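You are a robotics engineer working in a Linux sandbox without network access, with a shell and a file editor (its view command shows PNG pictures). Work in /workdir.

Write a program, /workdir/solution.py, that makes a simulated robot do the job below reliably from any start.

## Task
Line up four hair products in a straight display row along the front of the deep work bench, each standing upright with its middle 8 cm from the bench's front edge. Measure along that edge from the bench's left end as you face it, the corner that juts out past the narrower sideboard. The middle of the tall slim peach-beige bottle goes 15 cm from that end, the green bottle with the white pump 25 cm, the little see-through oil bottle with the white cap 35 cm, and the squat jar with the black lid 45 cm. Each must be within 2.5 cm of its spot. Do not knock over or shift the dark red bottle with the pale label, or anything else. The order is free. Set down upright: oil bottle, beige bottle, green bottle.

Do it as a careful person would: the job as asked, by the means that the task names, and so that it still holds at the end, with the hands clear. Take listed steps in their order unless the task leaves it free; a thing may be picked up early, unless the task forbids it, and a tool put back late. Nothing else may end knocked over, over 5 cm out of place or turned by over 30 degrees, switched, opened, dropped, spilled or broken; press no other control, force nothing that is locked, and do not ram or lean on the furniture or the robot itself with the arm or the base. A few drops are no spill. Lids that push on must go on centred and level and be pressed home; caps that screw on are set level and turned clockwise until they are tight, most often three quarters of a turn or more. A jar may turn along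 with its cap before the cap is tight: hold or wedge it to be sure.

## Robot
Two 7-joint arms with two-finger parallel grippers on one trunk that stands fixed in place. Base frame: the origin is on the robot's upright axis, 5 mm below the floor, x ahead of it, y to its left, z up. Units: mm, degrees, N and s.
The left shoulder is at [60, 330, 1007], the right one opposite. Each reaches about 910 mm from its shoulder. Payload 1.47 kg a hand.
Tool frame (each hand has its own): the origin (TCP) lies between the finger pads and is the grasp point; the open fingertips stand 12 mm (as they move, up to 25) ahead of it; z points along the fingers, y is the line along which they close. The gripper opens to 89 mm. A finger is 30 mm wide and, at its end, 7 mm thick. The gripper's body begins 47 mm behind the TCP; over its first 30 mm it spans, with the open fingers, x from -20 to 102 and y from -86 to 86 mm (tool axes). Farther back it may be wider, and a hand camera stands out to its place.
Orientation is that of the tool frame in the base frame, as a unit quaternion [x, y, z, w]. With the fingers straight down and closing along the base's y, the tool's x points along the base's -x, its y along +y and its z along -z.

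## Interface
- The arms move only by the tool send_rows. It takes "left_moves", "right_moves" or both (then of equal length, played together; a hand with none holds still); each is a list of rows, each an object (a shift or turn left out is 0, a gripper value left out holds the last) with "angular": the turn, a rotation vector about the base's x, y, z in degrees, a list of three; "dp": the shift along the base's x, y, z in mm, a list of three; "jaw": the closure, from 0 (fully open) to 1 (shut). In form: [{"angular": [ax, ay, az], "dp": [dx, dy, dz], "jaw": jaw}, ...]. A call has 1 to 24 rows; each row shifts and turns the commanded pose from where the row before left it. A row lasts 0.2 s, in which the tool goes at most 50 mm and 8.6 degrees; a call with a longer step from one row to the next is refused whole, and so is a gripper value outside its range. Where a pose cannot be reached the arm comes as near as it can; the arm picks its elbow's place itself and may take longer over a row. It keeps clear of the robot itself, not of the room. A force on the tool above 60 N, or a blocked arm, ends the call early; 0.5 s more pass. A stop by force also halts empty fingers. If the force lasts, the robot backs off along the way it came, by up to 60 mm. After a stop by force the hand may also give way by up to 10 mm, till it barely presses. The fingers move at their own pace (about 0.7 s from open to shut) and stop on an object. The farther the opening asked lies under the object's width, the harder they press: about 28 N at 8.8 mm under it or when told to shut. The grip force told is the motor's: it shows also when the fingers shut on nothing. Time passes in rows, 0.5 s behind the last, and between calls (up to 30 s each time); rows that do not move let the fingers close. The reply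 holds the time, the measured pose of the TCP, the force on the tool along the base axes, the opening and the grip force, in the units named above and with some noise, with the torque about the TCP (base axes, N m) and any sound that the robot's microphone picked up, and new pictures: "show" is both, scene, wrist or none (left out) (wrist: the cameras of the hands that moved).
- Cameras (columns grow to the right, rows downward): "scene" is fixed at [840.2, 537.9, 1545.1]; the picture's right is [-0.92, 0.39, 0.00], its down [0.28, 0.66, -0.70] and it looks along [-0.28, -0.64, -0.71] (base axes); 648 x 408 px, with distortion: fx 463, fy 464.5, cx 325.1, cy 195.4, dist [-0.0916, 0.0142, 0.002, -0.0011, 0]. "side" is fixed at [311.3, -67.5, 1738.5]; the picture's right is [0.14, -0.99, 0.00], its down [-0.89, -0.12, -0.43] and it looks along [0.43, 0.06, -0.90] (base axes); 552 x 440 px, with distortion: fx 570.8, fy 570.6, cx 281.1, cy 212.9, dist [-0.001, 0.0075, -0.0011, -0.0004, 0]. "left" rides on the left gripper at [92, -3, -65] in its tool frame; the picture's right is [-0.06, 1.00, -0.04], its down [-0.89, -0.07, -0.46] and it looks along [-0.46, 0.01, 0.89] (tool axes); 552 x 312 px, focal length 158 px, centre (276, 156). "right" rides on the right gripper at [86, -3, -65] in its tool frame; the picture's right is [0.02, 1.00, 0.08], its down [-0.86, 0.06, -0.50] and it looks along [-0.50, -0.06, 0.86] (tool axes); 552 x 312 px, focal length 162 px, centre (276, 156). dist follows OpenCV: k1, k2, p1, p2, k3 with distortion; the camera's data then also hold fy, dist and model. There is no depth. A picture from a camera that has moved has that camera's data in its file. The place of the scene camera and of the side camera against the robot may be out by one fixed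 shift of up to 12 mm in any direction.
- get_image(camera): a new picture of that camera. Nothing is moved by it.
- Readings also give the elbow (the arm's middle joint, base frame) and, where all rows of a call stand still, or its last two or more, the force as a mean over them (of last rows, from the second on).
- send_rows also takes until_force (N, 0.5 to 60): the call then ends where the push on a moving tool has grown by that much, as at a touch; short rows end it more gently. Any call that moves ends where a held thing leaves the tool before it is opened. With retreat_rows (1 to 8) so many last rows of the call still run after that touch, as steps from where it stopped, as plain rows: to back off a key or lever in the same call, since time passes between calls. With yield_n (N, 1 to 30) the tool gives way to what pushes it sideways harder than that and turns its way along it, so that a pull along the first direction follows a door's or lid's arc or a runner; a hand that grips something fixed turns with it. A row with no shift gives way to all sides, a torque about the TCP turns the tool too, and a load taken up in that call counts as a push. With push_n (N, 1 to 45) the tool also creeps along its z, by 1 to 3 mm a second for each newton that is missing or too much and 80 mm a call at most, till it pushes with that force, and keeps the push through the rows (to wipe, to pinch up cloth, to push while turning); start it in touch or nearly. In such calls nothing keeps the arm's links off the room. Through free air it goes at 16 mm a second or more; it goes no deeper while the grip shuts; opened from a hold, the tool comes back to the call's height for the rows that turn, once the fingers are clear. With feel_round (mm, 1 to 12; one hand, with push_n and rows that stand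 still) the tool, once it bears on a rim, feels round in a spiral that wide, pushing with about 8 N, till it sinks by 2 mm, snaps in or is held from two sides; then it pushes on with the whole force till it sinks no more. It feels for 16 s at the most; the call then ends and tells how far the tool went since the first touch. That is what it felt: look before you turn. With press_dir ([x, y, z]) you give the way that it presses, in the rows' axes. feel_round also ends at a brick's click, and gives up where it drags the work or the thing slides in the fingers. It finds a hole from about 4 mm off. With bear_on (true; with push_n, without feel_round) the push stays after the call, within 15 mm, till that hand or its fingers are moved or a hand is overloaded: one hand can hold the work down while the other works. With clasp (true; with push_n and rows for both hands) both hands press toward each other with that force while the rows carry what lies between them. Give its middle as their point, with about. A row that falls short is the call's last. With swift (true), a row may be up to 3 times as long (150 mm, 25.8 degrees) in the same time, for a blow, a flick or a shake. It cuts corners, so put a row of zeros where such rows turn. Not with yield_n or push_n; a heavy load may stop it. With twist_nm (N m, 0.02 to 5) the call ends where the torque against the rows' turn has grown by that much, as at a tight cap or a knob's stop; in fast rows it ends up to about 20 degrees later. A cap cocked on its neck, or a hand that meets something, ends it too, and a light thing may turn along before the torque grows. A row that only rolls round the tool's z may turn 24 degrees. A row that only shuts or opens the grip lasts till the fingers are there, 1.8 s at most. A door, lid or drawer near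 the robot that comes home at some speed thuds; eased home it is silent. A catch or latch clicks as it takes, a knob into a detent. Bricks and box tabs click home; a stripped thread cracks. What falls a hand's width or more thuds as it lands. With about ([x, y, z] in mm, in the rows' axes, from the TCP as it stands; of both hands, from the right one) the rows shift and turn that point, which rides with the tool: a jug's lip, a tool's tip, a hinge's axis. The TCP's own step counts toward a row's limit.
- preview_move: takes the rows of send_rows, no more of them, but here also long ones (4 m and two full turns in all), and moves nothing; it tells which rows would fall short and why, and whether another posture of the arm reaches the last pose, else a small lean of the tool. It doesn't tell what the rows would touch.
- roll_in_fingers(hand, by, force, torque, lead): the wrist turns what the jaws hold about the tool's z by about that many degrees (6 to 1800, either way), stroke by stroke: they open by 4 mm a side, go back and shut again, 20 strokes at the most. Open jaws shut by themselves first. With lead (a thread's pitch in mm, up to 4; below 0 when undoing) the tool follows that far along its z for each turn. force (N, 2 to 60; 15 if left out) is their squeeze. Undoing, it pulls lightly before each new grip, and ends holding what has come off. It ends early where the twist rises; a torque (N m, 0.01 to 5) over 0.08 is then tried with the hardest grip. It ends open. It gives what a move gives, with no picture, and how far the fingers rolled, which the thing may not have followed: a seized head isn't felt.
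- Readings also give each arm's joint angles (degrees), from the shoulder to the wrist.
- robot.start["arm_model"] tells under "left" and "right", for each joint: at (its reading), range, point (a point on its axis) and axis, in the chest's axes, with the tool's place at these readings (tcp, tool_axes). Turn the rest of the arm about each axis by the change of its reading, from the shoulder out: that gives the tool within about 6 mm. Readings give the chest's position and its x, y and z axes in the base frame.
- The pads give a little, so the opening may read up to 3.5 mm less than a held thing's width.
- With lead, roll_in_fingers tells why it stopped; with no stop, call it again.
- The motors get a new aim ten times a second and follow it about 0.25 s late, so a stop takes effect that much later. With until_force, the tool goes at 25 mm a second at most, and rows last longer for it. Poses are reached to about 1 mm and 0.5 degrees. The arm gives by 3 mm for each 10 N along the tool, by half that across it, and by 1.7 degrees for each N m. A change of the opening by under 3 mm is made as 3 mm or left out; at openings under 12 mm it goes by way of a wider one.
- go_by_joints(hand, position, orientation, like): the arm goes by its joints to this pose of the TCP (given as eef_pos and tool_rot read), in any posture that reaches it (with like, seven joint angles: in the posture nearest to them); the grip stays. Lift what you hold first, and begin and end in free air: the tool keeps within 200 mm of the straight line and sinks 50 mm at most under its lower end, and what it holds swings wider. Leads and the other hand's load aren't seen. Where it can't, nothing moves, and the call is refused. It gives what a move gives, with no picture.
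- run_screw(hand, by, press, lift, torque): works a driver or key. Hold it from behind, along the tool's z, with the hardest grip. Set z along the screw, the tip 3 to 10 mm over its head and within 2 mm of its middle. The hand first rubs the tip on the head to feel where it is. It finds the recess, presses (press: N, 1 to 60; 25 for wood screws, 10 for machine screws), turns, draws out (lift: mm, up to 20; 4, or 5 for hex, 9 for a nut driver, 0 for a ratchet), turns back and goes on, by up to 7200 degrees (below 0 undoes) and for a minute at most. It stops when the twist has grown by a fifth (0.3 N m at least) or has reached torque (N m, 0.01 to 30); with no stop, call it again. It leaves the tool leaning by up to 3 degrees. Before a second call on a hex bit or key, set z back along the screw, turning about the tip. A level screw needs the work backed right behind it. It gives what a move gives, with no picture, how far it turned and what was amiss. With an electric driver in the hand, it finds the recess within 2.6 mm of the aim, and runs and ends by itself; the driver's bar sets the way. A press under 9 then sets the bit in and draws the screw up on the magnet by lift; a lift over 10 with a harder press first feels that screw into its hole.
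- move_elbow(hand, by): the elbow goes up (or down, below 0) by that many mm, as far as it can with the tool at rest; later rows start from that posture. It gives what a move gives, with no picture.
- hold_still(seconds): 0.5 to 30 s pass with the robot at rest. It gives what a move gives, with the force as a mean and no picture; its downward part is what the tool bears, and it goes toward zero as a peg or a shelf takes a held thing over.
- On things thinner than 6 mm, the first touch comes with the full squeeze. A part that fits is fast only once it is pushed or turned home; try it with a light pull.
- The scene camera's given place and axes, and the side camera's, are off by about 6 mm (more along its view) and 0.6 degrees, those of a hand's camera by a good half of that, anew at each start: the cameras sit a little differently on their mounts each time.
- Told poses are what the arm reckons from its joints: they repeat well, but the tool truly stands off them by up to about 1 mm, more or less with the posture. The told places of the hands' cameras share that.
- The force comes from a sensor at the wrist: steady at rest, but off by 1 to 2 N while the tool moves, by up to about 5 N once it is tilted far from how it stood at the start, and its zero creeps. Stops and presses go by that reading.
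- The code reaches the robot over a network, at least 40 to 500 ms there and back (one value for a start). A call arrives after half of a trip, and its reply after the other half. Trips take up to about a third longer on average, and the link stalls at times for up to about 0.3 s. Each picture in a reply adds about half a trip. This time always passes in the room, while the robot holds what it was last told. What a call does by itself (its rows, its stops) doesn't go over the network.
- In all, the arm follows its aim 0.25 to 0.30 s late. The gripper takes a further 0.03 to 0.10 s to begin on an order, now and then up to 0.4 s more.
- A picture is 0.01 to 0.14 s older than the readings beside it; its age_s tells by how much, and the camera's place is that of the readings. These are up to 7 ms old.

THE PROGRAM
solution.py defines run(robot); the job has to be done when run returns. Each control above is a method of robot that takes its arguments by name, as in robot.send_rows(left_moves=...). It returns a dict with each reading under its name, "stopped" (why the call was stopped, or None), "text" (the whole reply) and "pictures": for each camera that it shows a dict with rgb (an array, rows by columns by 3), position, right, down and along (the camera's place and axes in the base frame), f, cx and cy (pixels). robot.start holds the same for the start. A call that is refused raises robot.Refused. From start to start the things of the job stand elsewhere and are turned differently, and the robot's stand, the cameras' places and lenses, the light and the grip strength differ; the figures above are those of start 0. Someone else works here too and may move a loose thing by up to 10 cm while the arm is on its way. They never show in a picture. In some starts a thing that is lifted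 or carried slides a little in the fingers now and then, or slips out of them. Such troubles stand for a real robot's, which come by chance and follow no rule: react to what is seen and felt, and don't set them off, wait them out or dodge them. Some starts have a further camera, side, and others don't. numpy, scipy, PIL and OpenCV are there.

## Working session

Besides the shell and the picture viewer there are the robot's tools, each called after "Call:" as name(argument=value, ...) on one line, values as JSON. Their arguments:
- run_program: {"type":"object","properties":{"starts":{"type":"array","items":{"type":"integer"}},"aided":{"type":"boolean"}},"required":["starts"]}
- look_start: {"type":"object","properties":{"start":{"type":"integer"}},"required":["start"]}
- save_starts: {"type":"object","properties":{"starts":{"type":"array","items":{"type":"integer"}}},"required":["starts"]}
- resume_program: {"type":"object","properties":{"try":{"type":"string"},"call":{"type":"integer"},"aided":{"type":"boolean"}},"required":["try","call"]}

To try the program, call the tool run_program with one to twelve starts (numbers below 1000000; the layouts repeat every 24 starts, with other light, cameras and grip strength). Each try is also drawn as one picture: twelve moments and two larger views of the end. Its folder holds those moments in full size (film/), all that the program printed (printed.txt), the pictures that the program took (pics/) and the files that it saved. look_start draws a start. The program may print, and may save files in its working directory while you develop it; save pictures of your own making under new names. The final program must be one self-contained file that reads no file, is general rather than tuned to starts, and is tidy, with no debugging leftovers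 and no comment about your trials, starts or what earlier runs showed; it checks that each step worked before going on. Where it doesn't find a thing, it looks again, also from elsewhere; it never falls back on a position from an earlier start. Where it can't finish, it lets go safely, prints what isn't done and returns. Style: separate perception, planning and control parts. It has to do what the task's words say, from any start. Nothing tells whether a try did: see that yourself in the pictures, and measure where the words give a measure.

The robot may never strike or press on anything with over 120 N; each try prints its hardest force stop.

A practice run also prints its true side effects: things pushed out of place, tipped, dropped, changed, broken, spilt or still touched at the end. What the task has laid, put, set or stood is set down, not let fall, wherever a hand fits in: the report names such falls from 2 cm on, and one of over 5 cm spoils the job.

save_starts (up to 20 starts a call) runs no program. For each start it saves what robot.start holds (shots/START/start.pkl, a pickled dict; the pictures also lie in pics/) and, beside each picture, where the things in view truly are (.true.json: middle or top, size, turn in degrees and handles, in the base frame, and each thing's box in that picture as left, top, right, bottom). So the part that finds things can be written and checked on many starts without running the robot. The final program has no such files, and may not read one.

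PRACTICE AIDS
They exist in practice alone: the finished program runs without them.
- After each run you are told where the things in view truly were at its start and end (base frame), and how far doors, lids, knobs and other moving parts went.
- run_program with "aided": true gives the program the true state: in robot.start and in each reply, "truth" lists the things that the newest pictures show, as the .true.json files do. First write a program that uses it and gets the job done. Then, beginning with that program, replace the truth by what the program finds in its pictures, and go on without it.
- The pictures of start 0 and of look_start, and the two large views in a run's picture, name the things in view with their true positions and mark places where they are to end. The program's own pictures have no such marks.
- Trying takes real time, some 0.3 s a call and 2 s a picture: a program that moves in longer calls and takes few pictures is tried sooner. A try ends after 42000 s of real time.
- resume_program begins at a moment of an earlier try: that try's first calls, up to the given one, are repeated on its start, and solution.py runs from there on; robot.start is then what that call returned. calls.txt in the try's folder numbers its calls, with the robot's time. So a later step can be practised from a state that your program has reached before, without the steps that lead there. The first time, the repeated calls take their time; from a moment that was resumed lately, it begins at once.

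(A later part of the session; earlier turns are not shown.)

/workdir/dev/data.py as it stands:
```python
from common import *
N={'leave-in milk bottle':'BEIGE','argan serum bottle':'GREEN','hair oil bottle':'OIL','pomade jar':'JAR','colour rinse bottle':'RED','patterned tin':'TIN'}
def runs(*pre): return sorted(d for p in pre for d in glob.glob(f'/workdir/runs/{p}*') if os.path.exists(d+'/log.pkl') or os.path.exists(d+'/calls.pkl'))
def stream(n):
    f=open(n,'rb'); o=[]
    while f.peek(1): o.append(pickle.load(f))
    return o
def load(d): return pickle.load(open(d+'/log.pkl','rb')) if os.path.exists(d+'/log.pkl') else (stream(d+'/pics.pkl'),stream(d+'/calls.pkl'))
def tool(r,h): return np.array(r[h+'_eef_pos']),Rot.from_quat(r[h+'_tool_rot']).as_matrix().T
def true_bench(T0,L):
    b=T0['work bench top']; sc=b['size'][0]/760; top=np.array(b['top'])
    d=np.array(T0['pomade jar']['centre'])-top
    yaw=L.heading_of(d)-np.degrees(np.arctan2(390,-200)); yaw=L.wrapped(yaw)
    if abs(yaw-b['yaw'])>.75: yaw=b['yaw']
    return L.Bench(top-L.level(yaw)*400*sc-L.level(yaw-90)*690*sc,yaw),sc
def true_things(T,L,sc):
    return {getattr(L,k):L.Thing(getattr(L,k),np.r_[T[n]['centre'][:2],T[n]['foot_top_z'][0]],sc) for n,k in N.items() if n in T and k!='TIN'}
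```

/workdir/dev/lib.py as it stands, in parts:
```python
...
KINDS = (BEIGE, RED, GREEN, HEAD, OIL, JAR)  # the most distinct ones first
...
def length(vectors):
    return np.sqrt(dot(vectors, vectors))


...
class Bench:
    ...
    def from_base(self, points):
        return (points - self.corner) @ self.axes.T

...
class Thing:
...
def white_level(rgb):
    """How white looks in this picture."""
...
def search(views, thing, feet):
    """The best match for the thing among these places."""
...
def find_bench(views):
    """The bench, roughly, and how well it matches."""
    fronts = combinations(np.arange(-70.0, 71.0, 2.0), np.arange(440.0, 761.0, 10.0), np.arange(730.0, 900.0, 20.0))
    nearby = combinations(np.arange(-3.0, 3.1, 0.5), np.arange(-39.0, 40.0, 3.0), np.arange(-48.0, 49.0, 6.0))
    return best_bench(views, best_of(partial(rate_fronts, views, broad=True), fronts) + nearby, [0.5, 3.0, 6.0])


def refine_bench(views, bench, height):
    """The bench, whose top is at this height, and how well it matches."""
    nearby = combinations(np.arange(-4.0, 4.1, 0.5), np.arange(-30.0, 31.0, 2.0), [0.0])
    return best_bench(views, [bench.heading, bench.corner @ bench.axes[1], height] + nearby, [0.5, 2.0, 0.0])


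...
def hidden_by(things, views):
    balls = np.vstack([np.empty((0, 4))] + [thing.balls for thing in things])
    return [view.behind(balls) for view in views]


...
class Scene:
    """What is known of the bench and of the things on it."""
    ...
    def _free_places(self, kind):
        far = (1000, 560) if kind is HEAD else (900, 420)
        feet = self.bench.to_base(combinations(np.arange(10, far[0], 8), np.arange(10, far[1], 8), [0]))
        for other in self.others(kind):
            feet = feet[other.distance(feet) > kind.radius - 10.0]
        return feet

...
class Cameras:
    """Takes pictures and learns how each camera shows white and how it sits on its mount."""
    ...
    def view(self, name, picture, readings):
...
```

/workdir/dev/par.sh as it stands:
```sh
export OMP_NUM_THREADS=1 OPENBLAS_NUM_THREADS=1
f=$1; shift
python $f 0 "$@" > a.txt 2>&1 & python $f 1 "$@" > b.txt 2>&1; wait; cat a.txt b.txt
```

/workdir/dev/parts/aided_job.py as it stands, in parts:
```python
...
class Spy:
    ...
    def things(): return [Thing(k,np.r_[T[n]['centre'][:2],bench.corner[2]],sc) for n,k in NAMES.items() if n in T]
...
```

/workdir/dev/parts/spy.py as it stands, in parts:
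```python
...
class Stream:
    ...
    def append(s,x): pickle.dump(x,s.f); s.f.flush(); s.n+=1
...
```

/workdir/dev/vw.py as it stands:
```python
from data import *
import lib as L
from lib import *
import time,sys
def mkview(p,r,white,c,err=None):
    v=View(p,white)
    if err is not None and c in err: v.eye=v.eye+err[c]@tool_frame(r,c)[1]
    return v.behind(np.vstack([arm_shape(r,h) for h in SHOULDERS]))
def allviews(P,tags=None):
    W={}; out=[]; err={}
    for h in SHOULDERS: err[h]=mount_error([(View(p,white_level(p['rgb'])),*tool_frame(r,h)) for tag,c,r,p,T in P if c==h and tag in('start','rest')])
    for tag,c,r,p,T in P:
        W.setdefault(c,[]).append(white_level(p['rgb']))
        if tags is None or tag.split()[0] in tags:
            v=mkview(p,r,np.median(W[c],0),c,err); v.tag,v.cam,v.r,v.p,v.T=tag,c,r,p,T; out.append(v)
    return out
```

```bash
cd /workdir/dev; python - <<'E'
from data import *
import lib as L
n_runs=0
for d in runs('0'):
    try: P,C=load(d)
    except Exception as e: continue
    try: C[0][4].items()
    except Exception: continue
    n_runs+=1; last={}
    for i,c in enumerate(C):
        for n,t in c[4].items():
            if 'centre' not in t or ' cap' in n or 'pump' in n or ' lid' in n: continue
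            p=np.array(t['centre'])
            if n in last and np.linalg.norm(p-last[n])>4:
                near=min(np.linalg.norm((np.array(cc[3][h+'_eef_pos'])-p)[:2]) for h in('left','right') for cc in C[max(i-30,0):i+1] if cc[3][h+'_gripper_force']>5 or cc is c)
                if near>25: print(d[-14:],i,c[0],n,last[n],p,round(near))
            last[n]=p
print(n_runs)
E
```

```text
s/009_start107 11 survey medium hair roller [ 694. -622.  847.] [ 584. -766.  847.] 304
s/009_start107 23 near beige bottle medium hair roller [ 584. -766.  847.] [ 664. -688.  847.] 282
s/009_start107 23 near beige bottle large hair roller [ 605. -707.  850.] [ 722. -692.  850.] 321
s/009_start107 27 carry beige bottle small hair roller [ 636. -601.  843.] [ 759. -662.  843.] 326
s/009_start107 35 left beige bottle small hair roller [ 759. -662.  843.] [ 636. -601.  843.] 196
s/009_start107 35 left beige bottle large hair roller [ 722. -692.  850.] [ 605. -707.  850.] 273
s/009_start107 40 over oil bottle small hair roller [ 636. -601.  843.] [ 559. -813.  843.] 241
s/009_start107 40 over oil bottle medium hair roller [ 664. -688.  847.] [ 584. -766.  847.] 247
s/009_start107 42 near oil bottle small hair roller [ 559. -813.  843.] [ 636. -601.  843.] 196
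s/009_start107 46 carry oil bottle medium hair roller [ 584. -766.  847.] [ 664. -688.  847.] 283
s/009_start107 47 carry oil bottle small hair roller [ 636. -601.  843.] [ 559. -813.  843.] 238
s/009_start107 48 carry oil bottle small hair roller [ 559. -813.  843.] [ 636. -601.  843.] 196
s/009_start107 57 go medium hair roller [ 664. -688.  847.] [ 584. -766.  847.] 222
s/009_start107 61 near jar medium hair roller [ 584. -766.  847.] [ 651. -766.  847.] 221
s/009_start107 61 near jar large hair roller [ 605. -707.  850.] [ 722. -692.  850.] 219
s/009_start107 65 carry jar small hair roller [ 636. -601.  843.] [ 559. -813.  843.] 210
s/009_start107 65 carry jar large hair roller [ 722. -692.  850.] [ 605. -707.  850.] 147
s/009_start107 66 carry jar small hair roller [ 559. -813.  843.] [ 636. -601.  843.] 103
s/009_start107 66 carry jar medium hair roller [ 651. -766.  847.] [ 664. -688.  847.] 169
s/009_start107 67 carry jar small hair roller [ 636. -601.  843.] [ 559. -813.  843.] 210
s/009_start107 76 go small hair roller [ 559. -813.  843.] [ 759. -662.  843.] 219
s/009_start107 76 go large hair roller [ 605. -707.  850.] [ 722. -692.  850.] 214
s/009_start107 80 near green bottle large hair roller [ 722. -692.  850.] [ 605. -707.  850.] 147
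s/009_start107 84 carry green bottle large hair roller [ 605. -707.  850.] [ 722. -692.  850.] 213
s/009_start107 85 carry green bottle small hair roller [ 759. -662.  843.] [ 636. -601.  843.] 103
s/009_start107 86 carry green bottle medium hair roller [ 664. -688.  847.] [ 584. -766.  847.] 186
s/009_start107 86 carry green bottle large hair roller [ 722. -692.  850.] [ 605. -707.  850.] 147
s/009_start107 92 left green bottle medium hair roller [ 584. -766.  847.] [ 664. -688.  847.] 169
ns/009_start96 22 go small hair roller [935.  51. 842.] [ 912. -177.  842.] 253
ns/009_start96 22 go medium hair roller [1000.   43.  846.] [ 925. -125.  846.] 264
ns/009_start96 24 over beige bottle small hair roller [ 912. -177.  842.] [935.  51. 842.] 294
ns/009_start96 24 over beige bottle medium hair roller [ 925. -125.  846.] [ 996. -109.  846.] 293
ns/009_start96 30 carry beige bottle small hair roller [935.  51. 842.] [ 912. -177.  842.] 170
ns/009_start96 30 carry beige bottle medium hair roller [ 996. -109.  846.] [987. -29. 846.] 248
ns/009_start96 32 carry beige bottle small hair roller [ 912. -177.  842.] [935.  51. 842.] 228
ns/009_start96 32 carry beige bottle medium hair roller [987. -29. 846.] [ 925. -125.  846.] 171
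ns/009_start96 36 open beige bottle small hair roller [935.  51. 842.] [ 912. -177.  842.] 170
ns/009_start96 36 open beige bottle medium hair roller [ 925. -125.  846.] [987. -29. 846.] 248
ns/009_start96 38 left beige bottle small hair roller [ 912. -177.  842.] [935.  51. 842.] 228
ns/009_start96 42 go small hair roller [935.  51. 842.] [ 912. -177.  842.] 170
ns/009_start96 46 near jar medium hair roller [987. -29. 846.] [ 996. -109.  846.] 220
ns/009_start96 50 carry jar small hair roller [ 912. -177.  842.] [935.  51. 842.] 142
ns/009_start96 50 carry jar medium hair roller [ 996. -109.  846.] [987. -29. 846.] 185
ns/009_start96 51 carry jar medium hair roller [987. -29. 846.] [ 925. -125.  846.] 171
ns/009_start96 52 carry jar small hair roller [935.  51. 842.] [ 912. -177.  842.] 170
ns/009_start96 52 carry jar medium hair roller [ 925. -125.  846.] [ 996. -109.  846.] 220
ns/009_start96 54 lower jar large hair roller [932. -61. 849.] [ 998. -183.  849.] 253
ns/009_start96 56 open jar medium hair roller [ 996. -109.  846.] [ 925. -125.  846.] 171
ns/009_start96 66 near oil bottle large hair roller [ 998. -183.  849.] [932. -61. 849.] 141
ns/009_start96 70 carry oil bottle small hair roller [ 912. -177.  842.] [ 899. -143.  842.] 87
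ns/009_start96 70 carry oil bottle large hair roller [932. -61. 849.] [940. -25. 849.] 138
ns/009_start96 70 carry oil bottle medium hair roller [ 925. -125.  846.] [991. -83. 846.] 196
ns/009_start96 70 carry oil bottle roller tray [991. -73. 839.] [990. -46. 839.] 191
ns/009_start96 71 carry oil bottle small hair roller [ 899. -143.  842.] [ 900. -137.  842.] 90
ns/009_start96 71 carry oil bottle large hair roller [940. -25. 849.] [ 984. -152.  850.] 169
ns/009_start96 71 carry oil bottle medium hair roller [991. -83. 846.] [997.   3. 846.] 193
ns/009_start96 71 carry oil bottle roller tray [990. -46. 839.] [993. -42. 839.] 193
ns/009_start96 72 carry oil bottle small hair roller [ 900. -137.  842.] [952.  87. 842.] 173
ns/009_start96 72 carry oil bottle large hair roller [ 984. -152.  850.] [943. -21. 850.] 140
ns/009_start96 72 carry oil bottle medium hair roller [997.   3. 846.] [993. -79. 846.] 199
ns/009_start96 76 open oil bottle large hair roller [943. -21. 850.] [ 984. -152.  850.] 169
ns/009_start96 78 left oil bottle small hair roller [952.  87. 842.] [ 900. -137.  842.] 90
ns/009_start96 78 left oil bottle large hair roller [ 984. -152.  850.] [943. -21. 850.] 140
ns/009_start96 78 left oil bottle medium hair roller [993. -79. 846.] [921. -85. 846.] 135
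ns/009_start96 84 over green bottle small hair roller [ 900. -137.  842.] [952.  87. 842.] 271
ns/009_start96 84 over green bottle medium hair roller [921. -85. 846.] [997.   3. 846.] 251
ns/009_start96 84 over green bottle wide-tooth comb [1010.  201.  823.] [1008.  205.  823.] 344
ns/009_start96 86 near green bottle medium hair roller [997.   3. 846.] [921. -85. 846.] 135
ns/009_start96 90 carry green bottle large hair roller [943. -21. 850.] [1065.    4.  850.] 289
ns/009_start96 90 carry green bottle medium hair roller [921. -85. 846.] [997.   3. 846.] 243
ns/009_start96 91 carry green bottle small hair roller [952.  87. 842.] [ 900. -137.  842.] 90
ns/009_start96 91 carry green bottle large hair roller [1065.    4.  850.] [943. -21. 850.] 145
ns/009_start96 91 carry green bottle medium hair roller [997.   3. 846.] [1019.   78.  846.] 203
ns/009_start96 92 carry green bottle medium hair roller [1019.   78.  846.] [997.   3. 846.] 186
ns/009_start97 20 go small hair roller [892. 166. 827.] [889. -83. 827.] 333
ns/009_start97 20 go medium hair roller [960. 164. 831.] [953.  85. 831.] 351
ns/009_start97 22 over beige bottle medium hair roller [953.  85. 831.] [960. 164. 831.] 329
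ns/009_start97 24 near beige bottle small hair roller [889. -83. 827.] [892. 166. 827.] 217
ns/009_start97 26 close beige bottle medium hair roller [960. 164. 831.] [953.  85. 831.] 285
ns/009_start97 27 carry beige bottle medium hair roller [953.  85. 831.] [960. 164. 831.] 284
ns/009_start97 28 carry beige bottle medium hair roller [960. 164. 831.] [897. -24. 831.] 280
ns/009_start97 34 open beige bottle medium hair roller [897. -24. 831.] [953.  85. 831.] 283
ns/009_start97 43 near jar small hair roller [892. 166. 827.] [889. -83. 827.] 199
ns/009_start97 43 near jar medium hair roller [953.  85. 831.] [960. 164. 831.] 222
ns/009_start97 47 carry jar small hair roller [889. -83. 827.] [892. 166. 827.] 164
ns/009_start97 47 carry jar medium hair roller [960. 164. 831.] [953.  85. 831.] 194
ns/009_start97 48 carry jar small hair roller [892. 166. 827.] [889. -83. 827.] 199
ns/009_start97 48 carry jar medium hair roller [953.  85. 831.] [970.  -1. 831.] 221
ns/009_start97 49 carry jar large hair roller [899.  44. 834.] [978. -80. 834.] 264
ns/009_start97 49 carry jar medium hair roller [970.  -1. 831.] [897. -24. 831.] 165
ns/009_start97 67 carry oil bottle medium hair roller [897. -24. 831.] [970.  -1. 831.] 221
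ns/009_start97 68 carry oil bottle small hair roller [889. -83. 827.] [892. 166. 827.] 164
ns/009_start97 68 carry oil bottle large hair roller [978. -80. 834.] [899.  44. 834.] 141
ns/009_start97 69 carry oil bottle medium hair roller [970.  -1. 831.] [953.  85. 831.] 194
ns/009_start97 73 open oil bottle medium hair roller [953.  85. 831.] [897. -24. 831.] 165
ns/009_start97 75 left oil bottle small hair roller [892. 166. 827.] [889. -83. 827.] 157
ns/009_start97 78 go medium hair roller [897. -24. 831.] [960. 164. 831.] 273
ns/009_start97 80 over green bottle small hair roller [889. -83. 827.] [892. 166. 827.] 168
ns/009_start97 82 near green bottle medium hair roller [960. 164. 831.] [897. -24. 831.] 176
ns/009_start97 87 carry green bottle small hair roller [892. 166. 827.] [889. -83. 827.] 157
ns/009_start97 87 carry green bottle medium hair roller [897. -24. 831.] [960. 164. 831.] 191
ns/009_start97 92 open green bottle medium hair roller [960. 164. 831.] [953.  85. 831.] 202
ns/009_start97 94 left green bottle small hair roller [889. -83. 827.] [892. 166. 827.] 123
ns/009_start97 94 left green bottle medium hair roller [953.  85. 831.] [897. -24. 831.] 176
s/010_start100 23 go medium hair roller [ 899. -120.  842.] [950.  68. 842.] 279
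s/010_start100 25 over jar small hair roller [882.  66. 838.] [ 894. -178.  838.] 272
s/010_start100 31 carry jar medium hair roller [950.  68. 842.] [948. -10. 842.] 190
s/010_start100 32 carry jar small hair roller [ 894. -178.  838.] [882.  66. 838.] 134
s/010_start100 33 carry jar medium hair roller [948. -10. 842.] [ 899. -120.  842.] 191
s/010_start100 48 go medium hair roller [ 899. -120.  842.] [950.  68. 842.] 199
s/010_start100 50 over green bottle large hair roller [896. -53. 846.] [1010.    7.  846.] 251
s/010_start100 50 over green bottle medium hair roller [950.  68. 842.] [948. -10. 842.] 190
s/010_start100 52 near green bottle small hair roller [882.  66. 838.] [1036.   54.  838.] 280
s/010_start100 56 carry green bottle small hair roller [1036.   54.  838.] [882.  66. 838.] 134
s/010_start100 56 carry green bottle large hair roller [1010.    7.  846.] [896. -53. 846.] 151
s/010_start100 56 carry green bottle medium hair roller [948. -10. 842.] [ 899. -120.  842.] 191
s/010_start100 74 near beige bottle small hair roller [882.  66. 838.] [ 894. -178.  838.] 179
s/010_start100 74 near beige bottle medium hair roller [ 899. -120.  842.] [970. -93. 842.] 252
s/010_start100 78 carry beige bottle medium hair roller [970. -93. 842.] [948. -10. 842.] 257
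s/010_start100 79 carry beige bottle small hair roller [ 894. -178.  838.] [882.  66. 838.] 181
s/010_start100 80 carry beige bottle medium hair roller [948. -10. 842.] [ 899. -120.  842.] 178
s/010_start100 92 over oil bottle small hair roller [882.  66. 838.] [ 894. -178.  838.] 179
s/010_start100 98 carry oil bottle large hair roller [896. -53. 846.] [ 982. -170.  846.] 260
s/010_start100 98 carry oil bottle medium hair roller [ 899. -120.  842.] [970. -93. 842.] 252
s/010_start100 99 carry oil bottle small hair roller [ 894. -178.  838.] [882.  66. 838.] 227
s/010_start100 99 carry oil bottle large hair roller [ 982. -170.  846.] [896. -53. 846.] 188
s/010_start100 100 carry oil bottle small hair roller [882.  66. 838.] [ 894. -178.  838.] 172
s/010_start100 100 carry oil bottle medium hair roller [970. -93. 842.] [948. -10. 842.] 248
s/010_start100 106 left oil bottle medium hair roller [948. -10. 842.] [ 899. -120.  842.] 178
s/010_start101 21 go medium hair roller [1014.  107.  838.] [940. -65. 838.] 358
s/010_start101 23 over beige bottle small hair roller [ 926. -118.  834.] [954. 114. 834.] 361
s/010_start101 23 over beige bottle medium hair roller [940. -65. 838.] [1000.   34.  838.] 387
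s/010_start101 29 carry beige bottle small hair roller [954. 114. 834.] [ 926. -118.  834.] 298
s/010_start101 30 carry beige bottle medium hair roller [1000.   34.  838.] [1014.  107.  838.] 362
s/010_start101 31 carry beige bottle medium hair roller [1014.  107.  838.] [1000.   34.  838.] 344
s/010_start101 35 open beige bottle medium hair roller [1000.   34.  838.] [1014.  107.  838.] 362
s/010_start101 37 left beige bottle small hair roller [ 926. -118.  834.] [954. 114. 834.] 302
s/010_start101 47 go small hair roller [954. 114. 834.] [ 926. -118.  834.] 251
s/010_start101 47 go medium hair roller [1014.  107.  838.] [940. -65. 838.] 254
s/010_start101 49 over jar small hair roller [ 926. -118.  834.] [954. 114. 834.] 269
s/010_start101 49 over jar medium hair roller [940. -65. 838.] [1006.  -48.  838.] 285
s/010_start101 51 near jar large hair roller [948.  -1. 841.] [1005. -123.  841.] 270
s/010_start101 54 carry jar large hair roller [1005. -123.  841.] [948.  -1. 841.] 183
s/010_start101 54 carry jar medium hair roller [1006.  -48.  838.] [1014.  107.  838.] 270
s/010_start101 55 carry jar medium hair roller [1014.  107.  838.] [1006.  -48.  838.] 245
s/010_start101 56 carry jar large hair roller [948.  -1. 841.] [1005. -123.  841.] 270
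s/010_start101 56 carry jar small hair roller [954. 114. 834.] [ 926. -118.  834.] 200
s/010_start101 57 carry jar medium hair roller [1006.  -48.  838.] [940. -65. 838.] 187
s/010_start101 61 open jar large hair roller [1005. -123.  841.] [948.  -1. 841.] 183
s/010_start101 74 over oil bottle large hair roller [948.  -1. 841.] [1005. -123.  841.] 199
s/010_start101 76 near oil bottle medium hair roller [940. -65. 838.] [1006.  -48.  838.] 241
s/010_start101 79 carry oil bottle medium hair roller [1006.  -48.  838.] [940. -65. 838.] 187
s/010_start101 80 carry oil bottle large hair roller [1005. -123.  841.] [948.  -1. 841.] 183
s/010_start101 81 carry oil bottle large hair roller [948.  -1. 841.] [1005. -123.  841.] 176
s/010_start101 81 carry oil bottle medium hair roller [940. -65. 838.] [1006.  -48.  838.] 241
s/010_start101 82 carry oil bottle large hair roller [1005. -123.  841.] [948.  -1. 841.] 183
s/010_start101 82 carry oil bottle small hair roller [ 926. -118.  834.] [954. 114. 834.] 220
s/010_start101 82 carry oil bottle medium hair roller [1006.  -48.  838.] [940. -65. 838.] 187
s/010_start101 88 left oil bottle small hair roller [954. 114. 834.] [ 926. -118.  834.] 149
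s/010_start101 100 near green bottle small hair roller [ 926. -118.  834.] [954. 114. 834.] 298
s/010_start101 100 near green bottle medium hair roller [940. -65. 838.] [1014.  107.  838.] 339
s/010_start101 105 carry green bottle small hair roller [954. 114. 834.] [ 926. -118.  834.] 149
s/010_start101 105 carry green bottle medium hair roller [1014.  107.  838.] [1000.   34.  838.] 289
s/010_start102 11 survey small hair roller [899.  84. 827.] [ 874. -140.  827.] 292
< truncated lines 165-1288 >
...850.] 203
/016_start1219 103 held beige bottle small hair roller [899.  68. 846.] [ 933. -163.  846.] 209
/016_start1219 103 held beige bottle medium hair roller [ 932. -108.  850.] [968.   2. 850.] 196
/016_start1219 106 held beige bottle small hair roller [ 933. -163.  846.] [899.  68. 846.] 121
/016_start1219 106 held beige bottle medium hair roller [968.   2. 850.] [ 932. -108.  850.] 200
/016_start1219 121 near green bottle small hair roller [899.  68. 846.] [ 933. -163.  846.] 209
/016_start1219 121 near green bottle medium hair roller [ 932. -108.  850.] [968.   2. 850.] 259
/016_start1219 123 at green bottle medium hair roller [968.   2. 850.] [963.  76. 850.] 210
/016_start1219 140 held green bottle medium hair roller [963.  76. 850.] [ 932. -108.  850.] 202
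/016_start1219 151 held green bottle small hair roller [ 933. -163.  846.] [899.  68. 846.] 147
/016_start1219 155 left green bottle medium hair roller [ 932. -108.  850.] [968.   2. 850.] 202
/016_start1219 163 near oil bottle small hair roller [899.  68. 846.] [ 933. -163.  846.] 202
/016_start1219 165 at oil bottle large hair roller [923. -44. 853.] [1016. -147.  853.] 257
/016_start1219 165 at oil bottle medium hair roller [968.   2. 850.] [ 932. -108.  850.] 215
/016_start1219 173 held oil bottle medium hair roller [ 932. -108.  850.] [997. -75. 850.] 262
/016_start1219 178 held oil bottle small hair roller [ 933. -163.  846.] [899.  68. 846.] 174
/016_start1219 178 held oil bottle large hair roller [1016. -147.  853.] [923. -44. 853.] 192
/016_start1219 178 held oil bottle medium hair roller [997. -75. 850.] [968.   2. 850.] 239
/016_start1219 183 held oil bottle small hair roller [899.  68. 846.] [ 933. -163.  846.] 172
/016_start1219 189 left oil bottle small hair roller [ 933. -163.  846.] [899.  68. 846.] 231
/016_start1219 193 survey medium hair roller [968.   2. 850.] [ 932. -108.  850.] 189
/016_start1220 12 survey medium hair roller [983. -51. 850.] [1048.   47.  850.] 309
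/016_start1220 14 survey medium hair roller [1048.   47.  850.] [983. -51. 850.] 305
/016_start1220 31 near beige bottle small hair roller [ 968. -106.  846.] [999. 131. 846.] 309
/016_start1220 31 near beige bottle medium hair roller [983. -51. 850.] [1054.  -36.  850.] 318
/016_start1220 33 at beige bottle large hair roller [992.  14. 854.] [1053. -113.  854.] 264
/016_start1220 33 at beige bottle small hair roller [999. 131. 846.] [ 968. -106.  846.] 180
/016_start1220 33 at beige bottle medium hair roller [1054.  -36.  850.] [1048.   47.  850.] 270
/016_start1220 39 held beige bottle large hair roller [1053. -113.  854.] [992.  14. 854.] 206
/016_start1220 39 held beige bottle small hair roller [ 968. -106.  846.] [999. 131. 846.] 273
/016_start1220 42 held beige bottle small hair roller [999. 131. 846.] [ 968. -106.  846.] 180
/016_start1220 42 held beige bottle medium hair roller [1048.   47.  850.] [1063.  122.  850.] 285
/016_start1220 45 held beige bottle large hair roller [992.  14. 854.] [1109.   54.  854.] 266
/016_start1220 45 held beige bottle small hair roller [ 968. -106.  846.] [999. 131. 846.] 137
/016_start1220 45 held beige bottle medium hair roller [1063.  122.  850.] [983. -51. 850.] 187
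/016_start1220 49 left beige bottle large hair roller [1109.   54.  854.] [992.  14. 854.] 193
/016_start1220 49 left beige bottle small hair roller [999. 131. 846.] [ 968. -106.  846.] 180
/016_start1220 49 left beige bottle medium hair roller [983. -51. 850.] [1063.  122.  850.] 201
/016_start1220 53 over jar medium hair roller [1063.  122.  850.] [983. -51. 850.] 187
/016_start1220 54 over jar medium hair roller [983. -51. 850.] [1048.   47.  850.] 215
/016_start1220 58 near jar medium hair roller [1048.   47.  850.] [1054.  -36.  850.] 258
/016_start1220 60 at jar small hair roller [ 968. -106.  846.] [999. 131. 846.] 137
/016_start1220 60 at jar medium hair roller [1054.  -36.  850.] [1063.  122.  850.] 201
/016_start1220 66 held jar medium hair roller [1063.  122.  850.] [1048.   47.  850.] 214
/016_start1220 69 held jar large hair roller [992.  14. 854.] [1053. -113.  854.] 259
/016_start1220 69 held jar small hair roller [999. 131. 846.] [ 968. -106.  846.] 188
/016_start1220 69 held jar medium hair roller [1048.   47.  850.] [1054.  -36.  850.] 228
/016_start1220 74 left jar medium hair roller [1054.  -36.  850.] [983. -51. 850.] 168
/016_start1220 104 held oil bottle large hair roller [1053. -113.  854.] [992.  14. 854.] 252
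/016_start1220 104 held oil bottle medium hair roller [983. -51. 850.] [1054.  -36.  850.] 259
/016_start1220 109 held oil bottle large hair roller [992.  14. 854.] [1053. -113.  854.] 220
/016_start1220 114 held oil bottle large hair roller [1053. -113.  854.] [992.  14. 854.] 225
/016_start1220 114 held oil bottle small hair roller [ 968. -106.  846.] [999. 131. 846.] 295
/016_start1220 119 held oil bottle medium hair roller [1054.  -36.  850.] [983. -51. 850.] 191
/016_start1220 125 left oil bottle small hair roller [999. 131. 846.] [ 968. -106.  846.] 148
/016_start1220 131 near green bottle small hair roller [ 968. -106.  846.] [999. 131. 846.] 295
/016_start1220 142 held green bottle small hair roller [999. 131. 846.] [ 968. -106.  846.] 169
/016_start1220 142 held green bottle medium hair roller [983. -51. 850.] [1048.   47.  850.] 290
/016_start1220 153 over beige bottle small hair roller [ 968. -106.  846.] [999. 131. 846.] 253
/016_start1220 157 near beige bottle medium hair roller [1048.   47.  850.] [983. -51. 850.] 296
/016_start1220 159 at beige bottle large hair roller [992.  14. 854.] [1109.   54.  854.] 265
/016_start1220 165 held beige bottle large hair roller [1109.   54.  854.] [992.  14. 854.] 193
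/016_start1220 168 held beige bottle medium hair roller [983. -51. 850.] [1048.   47.  850.] 214
/016_start1220 177 survey small hair roller [999. 131. 846.] [ 968. -106.  846.] 284
/016_start1221 12 survey medium hair roller [980.  52. 836.] [945. -68. 836.] 309
/016_start1221 14 survey medium hair roller [945. -68. 836.] [980.  52. 836.] 322
/016_start1221 32 near beige bottle small hair roller [918. 126. 832.] [ 944. -128.  832.] 219
/016_start1221 32 near beige bottle medium hair roller [980.  52. 836.] [945. -68. 836.] 234
/016_start1221 34 at beige bottle large hair roller [938.   2. 840.] [1021. -113.  840.] 248
/016_start1221 40 held beige bottle medium hair roller [945. -68. 836.] [1004.  -33.  836.] 265
/016_start1221 43 held beige bottle large hair roller [1021. -113.  840.] [938.   2. 840.] 211
/016_start1221 43 held beige bottle medium hair roller [1004.  -33.  836.] [978. 134. 836.] 288
/016_start1221 46 held beige bottle medium hair roller [978. 134. 836.] [945. -68. 836.] 199
/016_start1221 49 held beige bottle small hair roller [ 944. -128.  832.] [1052.  127.  832.] 278
/016_start1221 49 held beige bottle large hair roller [938.   2. 840.] [1034.   75.  840.] 276
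/016_start1221 49 held beige bottle medium hair roller [945. -68. 836.] [980.  52. 836.] 239
/016_start1221 58 left beige bottle small hair roller [1052.  127.  832.] [918. 126. 832.] 145
/016_start1221 58 left beige bottle medium hair roller [980.  52. 836.] [978. 134. 836.] 197
/016_start1221 62 over jar large hair roller [1034.   75.  840.] [938.   2. 840.] 211
/016_start1221 62 over jar medium hair roller [978. 134. 836.] [945. -68. 836.] 199
/016_start1221 66 near jar small hair roller [918. 126. 832.] [ 944. -128.  832.] 170
/016_start1221 66 near jar medium hair roller [945. -68. 836.] [1004.  -33.  836.] 265
/016_start1221 74 held jar medium hair roller [1004.  -33.  836.] [978. 134. 836.] 197
/016_start1221 77 held jar small hair roller [ 944. -128.  832.] [918. 126. 832.] 145
/016_start1221 77 held jar medium hair roller [978. 134. 836.] [1004.  -33.  836.] 232
/016_start1221 80 held jar medium hair roller [1004.  -33.  836.] [945. -68. 836.] 198
/016_start1221 82 left jar medium hair roller [945. -68. 836.] [1004.  -33.  836.] 232
/016_start1221 84 left jar medium hair roller [1004.  -33.  836.] [945. -68. 836.] 198
/016_start1221 102 held oil bottle small hair roller [918. 126. 832.] [ 944. -128.  832.] 219
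/016_start1221 107 held oil bottle large hair roller [938.   2. 840.] [1021. -113.  840.] 254
/016_start1221 107 held oil bottle medium hair roller [945. -68. 836.] [980.  52. 836.] 288
/016_start1221 112 held oil bottle small hair roller [ 944. -128.  832.] [918. 126. 832.] 245
/016_start1221 112 held oil bottle large hair roller [1021. -113.  840.] [938.   2. 840.] 198
/016_start1221 112 held oil bottle medium hair roller [980.  52. 836.] [1004.  -33.  836.] 258
/016_start1221 117 held oil bottle small hair roller [918. 126. 832.] [ 944. -128.  832.] 176
/016_start1221 117 held oil bottle medium hair roller [1004.  -33.  836.] [978. 134. 836.] 295
/016_start1221 121 left oil bottle medium hair roller [978. 134. 836.] [980.  52. 836.] 254
/016_start1221 126 over green bottle small hair roller [ 944. -128.  832.] [918. 126. 832.] 245
/016_start1221 130 near green bottle small hair roller [918. 126. 832.] [1052.  127.  832.] 352
/016_start1221 138 held green bottle large hair roller [938.   2. 840.] [1034.   75.  840.] 313
/016_start1221 141 held green bottle small hair roller [1052.  127.  832.] [918. 126. 832.] 224
/016_start1221 144 held green bottle large hair roller [1034.   75.  840.] [938.   2. 840.] 198
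/016_start1221 144 held green bottle medium hair roller [980.  52. 836.] [945. -68. 836.] 199
/016_start1221 153 over beige bottle medium hair roller [945. -68. 836.] [978. 134. 836.] 252
/016_start1221 156 near beige bottle small hair roller [918. 126. 832.] [1052.  127.  832.] 312
/016_start1221 156 near beige bottle medium hair roller [978. 134. 836.] [980.  52. 836.] 300
/016_start1221 158 at beige bottle large hair roller [938.   2. 840.] [1034.   75.  840.] 273
/016_start1221 164 held beige bottle small hair roller [1052.  127.  832.] [918. 126. 832.] 146
/016_start1221 167 held beige bottle large hair roller [1034.   75.  840.] [938.   2. 840.] 244
/016_start1221 177 survey medium hair roller [980.  52. 836.] [945. -68. 836.] 306
/016_start1221 179 survey medium hair roller [945. -68. 836.] [980.  52. 836.] 239
/016_start1222 31 near green bottle small hair roller [909. 140. 831.] [1054.  148.  831.] 405
/016_start1222 31 near green bottle large hair roller [937.  20. 838.] [1036.   97.  838.] 404
/016_start1222 31 near green bottle medium hair roller [948. -48. 834.] [980.  71. 834.] 365
/016_start1222 39 held green bottle small hair roller [1054.  148.  831.] [909. 140. 831.] 186
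/016_start1222 39 held green bottle medium hair roller [980.  71. 834.] [948. -48. 834.] 305
/016_start1222 42 held green bottle small hair roller [909. 140. 831.] [ 950. -107.  831.] 307
/016_start1222 42 held green bottle large hair roller [1036.   97.  838.] [937.  20. 838.] 250
/016_start1222 42 held green bottle medium hair roller [948. -48. 834.] [972. 151. 834.] 249
/016_start1222 47 held green bottle medium hair roller [972. 151. 834.] [980.  71. 834.] 271
/016_start1222 56 survey small hair roller [ 950. -107.  831.] [909. 140. 831.] 186
/016_start1222 56 survey medium hair roller [980.  71. 834.] [948. -48. 834.] 240
/016_start1222 59 survey medium hair roller [948. -48. 834.] [980.  71. 834.] 271
/016_start1222 76 near green bottle medium hair roller [980.  71. 834.] [948. -48. 834.] 240
/016_start1222 78 at green bottle small hair roller [909. 140. 831.] [ 950. -107.  831.] 253
/016_start1222 78 at green bottle medium hair roller [948. -48. 834.] [980.  71. 834.] 277
/016_start1222 84 held green bottle medium hair roller [980.  71. 834.] [1010.  -11.  834.] 293
/016_start1222 87 held green bottle medium hair roller [1010.  -11.  834.] [948. -48. 834.] 201
/016_start1222 96 over jar small hair roller [ 950. -107.  831.] [909. 140. 831.] 246
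/016_start1222 100 near jar small hair roller [909. 140. 831.] [ 950. -107.  831.] 177
/016_start1222 102 at jar medium hair roller [948. -48. 834.] [1010.  -11.  834.] 235
/016_start1222 108 held jar medium hair roller [1010.  -11.  834.] [980.  71. 834.] 191
/016_start1222 111 held jar small hair roller [ 950. -107.  831.] [909. 140. 831.] 140
/016_start1222 111 held jar medium hair roller [980.  71. 834.] [948. -48. 834.] 197
/016_start1222 126 near beige bottle medium hair roller [948. -48. 834.] [980.  71. 834.] 191
/016_start1222 128 at beige bottle small hair roller [909. 140. 831.] [ 950. -107.  831.] 161
/016_start1222 131 held beige bottle medium hair roller [980.  71. 834.] [1010.  -11.  834.] 209
/016_start1222 132 held beige bottle medium hair roller [1010.  -11.  834.] [980.  71. 834.] 191
/016_start1222 134 held beige bottle medium hair roller [980.  71. 834.] [972. 151. 834.] 201
/016_start1222 137 held beige bottle small hair roller [ 950. -107.  831.] [909. 140. 831.] 140
/016_start1222 137 held beige bottle large hair roller [937.  20. 838.] [1036.   97.  838.] 249
/016_start1222 137 held beige bottle medium hair roller [972. 151. 834.] [948. -48. 834.] 145
/016_start1222 140 held beige bottle large hair roller [1036.   97.  838.] [937.  20. 838.] 147
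/016_start1222 145 left beige bottle large hair roller [937.  20. 838.] [1036.   97.  838.] 271
/016_start1222 147 left beige bottle large hair roller [1036.   97.  838.] [937.  20. 838.] 147
/016_start1222 147 left beige bottle medium hair roller [948. -48. 834.] [980.  71. 834.] 210
/016_start1222 155 near green bottle small hair roller [909. 140. 831.] [ 950. -107.  831.] 160
/016_start1222 155 near green bottle medium hair roller [980.  71. 834.] [948. -48. 834.] 145
/016_start1222 163 held green bottle medium hair roller [948. -48. 834.] [980.  71. 834.] 210
/016_start1222 169 held green bottle small hair roller [ 950. -107.  831.] [909. 140. 831.] 193
/016_start1222 169 held green bottle medium hair roller [980.  71. 834.] [948. -48. 834.] 180
/016_start1222 176 left green bottle small hair roller [909. 140. 831.] [ 950. -107.  831.] 177
/016_start1222 176 left green bottle medium hair roller [948. -48. 834.] [972. 151. 834.] 287
/016_start1222 185 at oil bottle medium hair roller [972. 151. 834.] [948. -48. 834.] 180
/016_start1222 193 held oil bottle large hair roller [937.  20. 838.] [1032.  -88.  838.] 262
/016_start1222 193 held oil bottle medium hair roller [948. -48. 834.] [1010.  -11.  834.] 248
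/016_start1222 198 held oil bottle small hair roller [ 950. -107.  831.] [909. 140. 831.] 227
/016_start1222 198 held oil bottle large hair roller [1032.  -88.  838.] [937.  20. 838.] 191
/016_start1222 198 held oil bottle medium hair roller [1010.  -11.  834.] [980.  71. 834.] 251
/016_start1222 203 held oil bottle small hair roller [909. 140. 831.] [ 950. -107.  831.] 187
/016_start1222 209 left oil bottle medium hair roller [980.  71. 834.] [948. -48. 834.] 189
/016_start1222 213 survey small hair roller [ 950. -107.  831.] [909. 140. 831.] 239
40
```

```bash
cd /workdir/dev; cat > t18.py <<'E'
from data import *
import sys
for d in runs(*sys.argv[1:]):
    P,C=load(d); last={}
    for i,c in enumerate(C):
        for n,t in c[4].items():
            if 'centre' not in t or any(w in n for w in (' cap','pump',' lid','hair roller','clip')): continue
            p=np.array(t['centre'])
            if n in last and np.linalg.norm(p-last[n])>3:
                near=min(np.linalg.norm((np.array(cc[3][h+'_eef_pos'])-p)[:2]) for h in('left','right') for cc in C[max(i-30,0):i+1] if cc[3][h+'_gripper_force']>5 or cc is c)
                if near>25: print(d[-14:],i,c[0],n,last[n],p,round(near))
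            last[n]=p
E
python t18.py 009 01 | head -20
```

```text
ns/009_start96 70 carry oil bottle roller tray [991. -73. 839.] [990. -46. 839.] 191
ns/009_start96 71 carry oil bottle roller tray [990. -46. 839.] [993. -42. 839.] 193
ns/009_start96 84 over green bottle wide-tooth comb [1010.  201.  823.] [1008.  205.  823.] 344
s/010_start102 77 carry oil bottle roller tray [951. -38. 825.] [954. -35. 825.] 212
s/010_start103 74 carry green bottle roller tray [954. -25. 818.] [962. -36. 818.] 216
s/010_start105 95 lower green bottle leave-in milk bottle [645. 110. 912.] [640. 107. 913.] 154
s/010_start105 97 open green bottle leave-in milk bottle [640. 107. 913.] [ 43. 331.  28.] 616
s/010_start105 97 open green bottle argan serum bottle [797.  87. 912.] [532.   7. 920.] 42
s/010_start105 99 left green bottle argan serum bottle [556.  15. 921.] [544.  12. 920.] 29
s/010_start106 82 open green bottle leave-in milk bottle [665.  87. 904.] [376. 209.  19.] 304
ns/010_start98 73 carry oil bottle roller tray [ 941. -122.  843.] [937. -99. 843.] 181
ns/010_start98 96 lower green bottle leave-in milk bottle [662.  98. 914.] [658.  97. 914.] 144
ns/010_start98 98 open green bottle leave-in milk bottle [658.  96. 914.] [484. 123.  30.] 155
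```

```bash
cd /workdir/dev; cat > t19.py <<'E'
# survey margins: true rating / best competitor
from vw import *
for d in runs(*sys.argv[2:])[int(sys.argv[1])::2]:
    P,C=load(d); cam=Cameras(None); notes=pickle.load(open(d+'/notes.pkl','rb')); S=[n for n in notes if n[0]=='survey']
    early=[]; groups=[]; prev=None
    for tag,c,r,p,T in P:
        if tag not in('start','rest','survey'): cam.whites[c].append(white_level(p['rgb'])); prev=tag; continue
        v=cam.view(c,p,r)
        if tag=='survey':
            if prev!='survey': groups.append([])
            groups[-1].append(v)
        else: early.append(v)
        prev=tag
    b0,r0=find_bench(early); b=Bench(S[0][2],S[0][3]); s=f'{d[-6:]} coarse {r0:.2f} {b.from_base(b0.corner).round().astype(int)} fine {refine_bench(groups[0],b0,b.corner[2])[1]:.2f} sc{S[0][4]:.2f}'
    for V,n in ((groups[0],S[0]),(groups[-1],S[-1])):
        sc=Scene(b); sc.scale=n[4]; s+=' |'
        for k in KINDS:
            feet=sc._free_places(k); m=search(V,Thing(k,None,sc.scale),feet); m2=search(V,Thing(k,None,sc.scale),feet[length(feet-m.thing.foot)>45])
            s+=f' {k.name[0]}{m.rating*100:.0f}/{m2.rating*100:.0f}'; sc.things[k]=m.thing; V=hidden_by([m.thing],V)
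    print(s,flush=True)
E
sh par.sh t19.py 014 015 016
```

```text
art110 coarse 0.47 [13 -6 11] fine 0.61 sc0.98 | b93/25 d82/29 g75/30 p55/46 o88/25 j57/41 | b55/17 d80/27 g75/30 p54/50 o75/26 j64/40
rt1200 coarse 0.37 [-9  8 -6] fine 0.29 sc1.00 | b88/23 d82/35 g66/29 p54/35 o85/27 j59/37 | b56/21 d81/27 g67/27 p54/37 o74/25 j68/36
rt1205 coarse 0.24 [ 9 -6 12] fine 0.49 sc1.01 | b87/23 d86/28 g58/26 p49/38 o84/25 j58/40 | b66/24 d85/29 g65/23 p56/42 o73/24 j61/38
rt1210 coarse 0.61 [-2  4 -4] fine 0.50 sc1.00 | b90/27 d69/24 g78/29 p51/27 o75/25 j54/38 | b59/18 d77/31 g70/32 p50/29 o65/27 j57/38
rt1212 coarse 0.48 [2 3 2] fine 0.39 sc0.98 | b83/22 d59/32 g54/31 p55/37 o66/29 j55/39 | b45/17 d57/31 g56/33 p56/35 o60/29 j64/42
rt1216 coarse 0.43 [ -7   9 -22] fine 0.38 sc0.99 | b90/25 d73/28 g79/26 p52/31 o74/22 j59/34 | b59/18 d73/31 g71/26 p52/34 o71/24 j61/38
rt1201 coarse 0.58 [-1  6 -8] fine 0.45 sc1.00 | b85/25 d82/28 g67/26 p54/38 o80/25 j60/39 | b60/15 d81/31 g71/27 p54/41 o71/24 j59/38
rt1204 coarse 0.48 [ 5 -5 14] fine 0.50 sc1.01 | b90/24 d83/30 g70/26 p54/34 o83/21 j58/24 | b66/22 d82/28 g59/23 p57/34 o72/22 j66/24
rt1207 coarse 0.39 [ 14 -10  14] fine 0.42 sc0.98 | b79/25 d60/29 g71/25 p47/39 o60/28 j53/37 | b52/23 d59/29 g61/27 p47/42 o55/28 j53/38
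rt1215 coarse 0.53 [-1 -3  8] fine 0.56 sc0.99 | b82/24 d79/28 g75/33 p51/35 o83/27 j54/38 | b61/24 d77/28 g70/31 p55/37 o73/28 j62/38
rt1219 coarse 0.74 [-5  2 -5] fine 0.59 sc1.00 | b93/22 d76/29 g74/30 p50/40 o84/27 j53/40 | b63/23 d70/29 g64/30 p51/41 o70/30 j62/39
rt1221 coarse 0.52 [7 1 6] fine 0.40 sc1.00 | b91/28 d80/27 g68/29 p52/42 o84/23 j59/31 | b54/20 d80/29 g70/29 p53/45 o72/23 j62/33
art119 coarse 0.49 [ 0 -1  1] fine 0.34 sc1.00 | b79/24 d76/27 g62/24 p56/36 o83/24 j62/26 | b52/18 d75/29 g65/24 p57/35 o70/20 j59/25
rt1202 coarse 0.57 [ 2  0 -1] fine 0.37 sc1.00 | b77/28 d65/24 g56/27 p53/37 o62/19 j58/32 | b55/20 d63/27 g54/22 p52/40 o50/18 j58/32
rt1209 coarse 0.58 [ 0 -1  2] fine 0.54 sc1.00 | b89/28 d85/31 g73/32 p56/41 o88/27 j63/41 | b64/21 d86/35 g73/32 p57/42 o77/26 j66/38
rt1211 coarse 0.55 [-2  2 -3] fine 0.48 sc1.00 | b87/31 d80/27 g60/24 p56/46 o77/27 j61/35 | b48/19 d79/29 g67/26 p54/43 o67/19 j62/33
rt1213 coarse 0.59 [ 2 -3  6] fine 0.50 sc1.00 | b85/29 d80/30 g70/25 p53/40 o83/25 j62/37 | b56/20 d80/30 g70/28 p53/41 o68/27 j64/38
rt1218 coarse 0.38 [10 -9 15] fine 0.34 sc1.00 | b93/21 d85/26 g73/32 p55/39 o85/25 j56/40 | b56/19 d84/28 g71/29 p57/44 o68/24 j63/41
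rt1203 coarse 0.53 [-1  1  4] fine 0.48 sc1.00 | b92/34 d88/33 g69/21 p51/40 o86/20 j59/24 | b61/17 d88/24 g69/30 p53/41 o76/18 j62/24
rt1206 coarse 0.60 [-2  5 -6] fine 0.54 sc1.00 | b89/23 d80/27 g72/29 p61/32 o83/27 j56/39 | b52/16 d78/31 g70/29 p58/34 o75/25 j63/38
rt1208 coarse 0.35 [-11   3  -9] fine 0.28 sc1.00 | b87/27 d84/28 g71/31 p56/44 o84/25 j60/39 | b52/25 d83/27 g71/28 p56/42 o69/24 j62/39
rt1217 coarse 0.63 [ 1  3 -1] fine 0.51 sc1.01 | b92/24 d72/26 g60/25 p53/36 o65/20 j62/39 | b56/18 d77/28 g52/33 p56/41 o67/28 j62/41
rt1220 coarse 0.43 [ 3 -2  7] fine 0.42 sc1.01 | b87/25 d73/32 g70/24 p47/27 o66/22 j50/35 | b52/25 d73/32 g66/28 p48/26 o65/23 j55/38
rt1222 coarse 0.34 [ 6 -4 -4] fine 0.44 sc1.00 | b87/21 d70/30 g71/27 p52/32 o77/26 j57/35 | b65/19 d75/29 g70/26 p53/34 o64/24 j59/36
```

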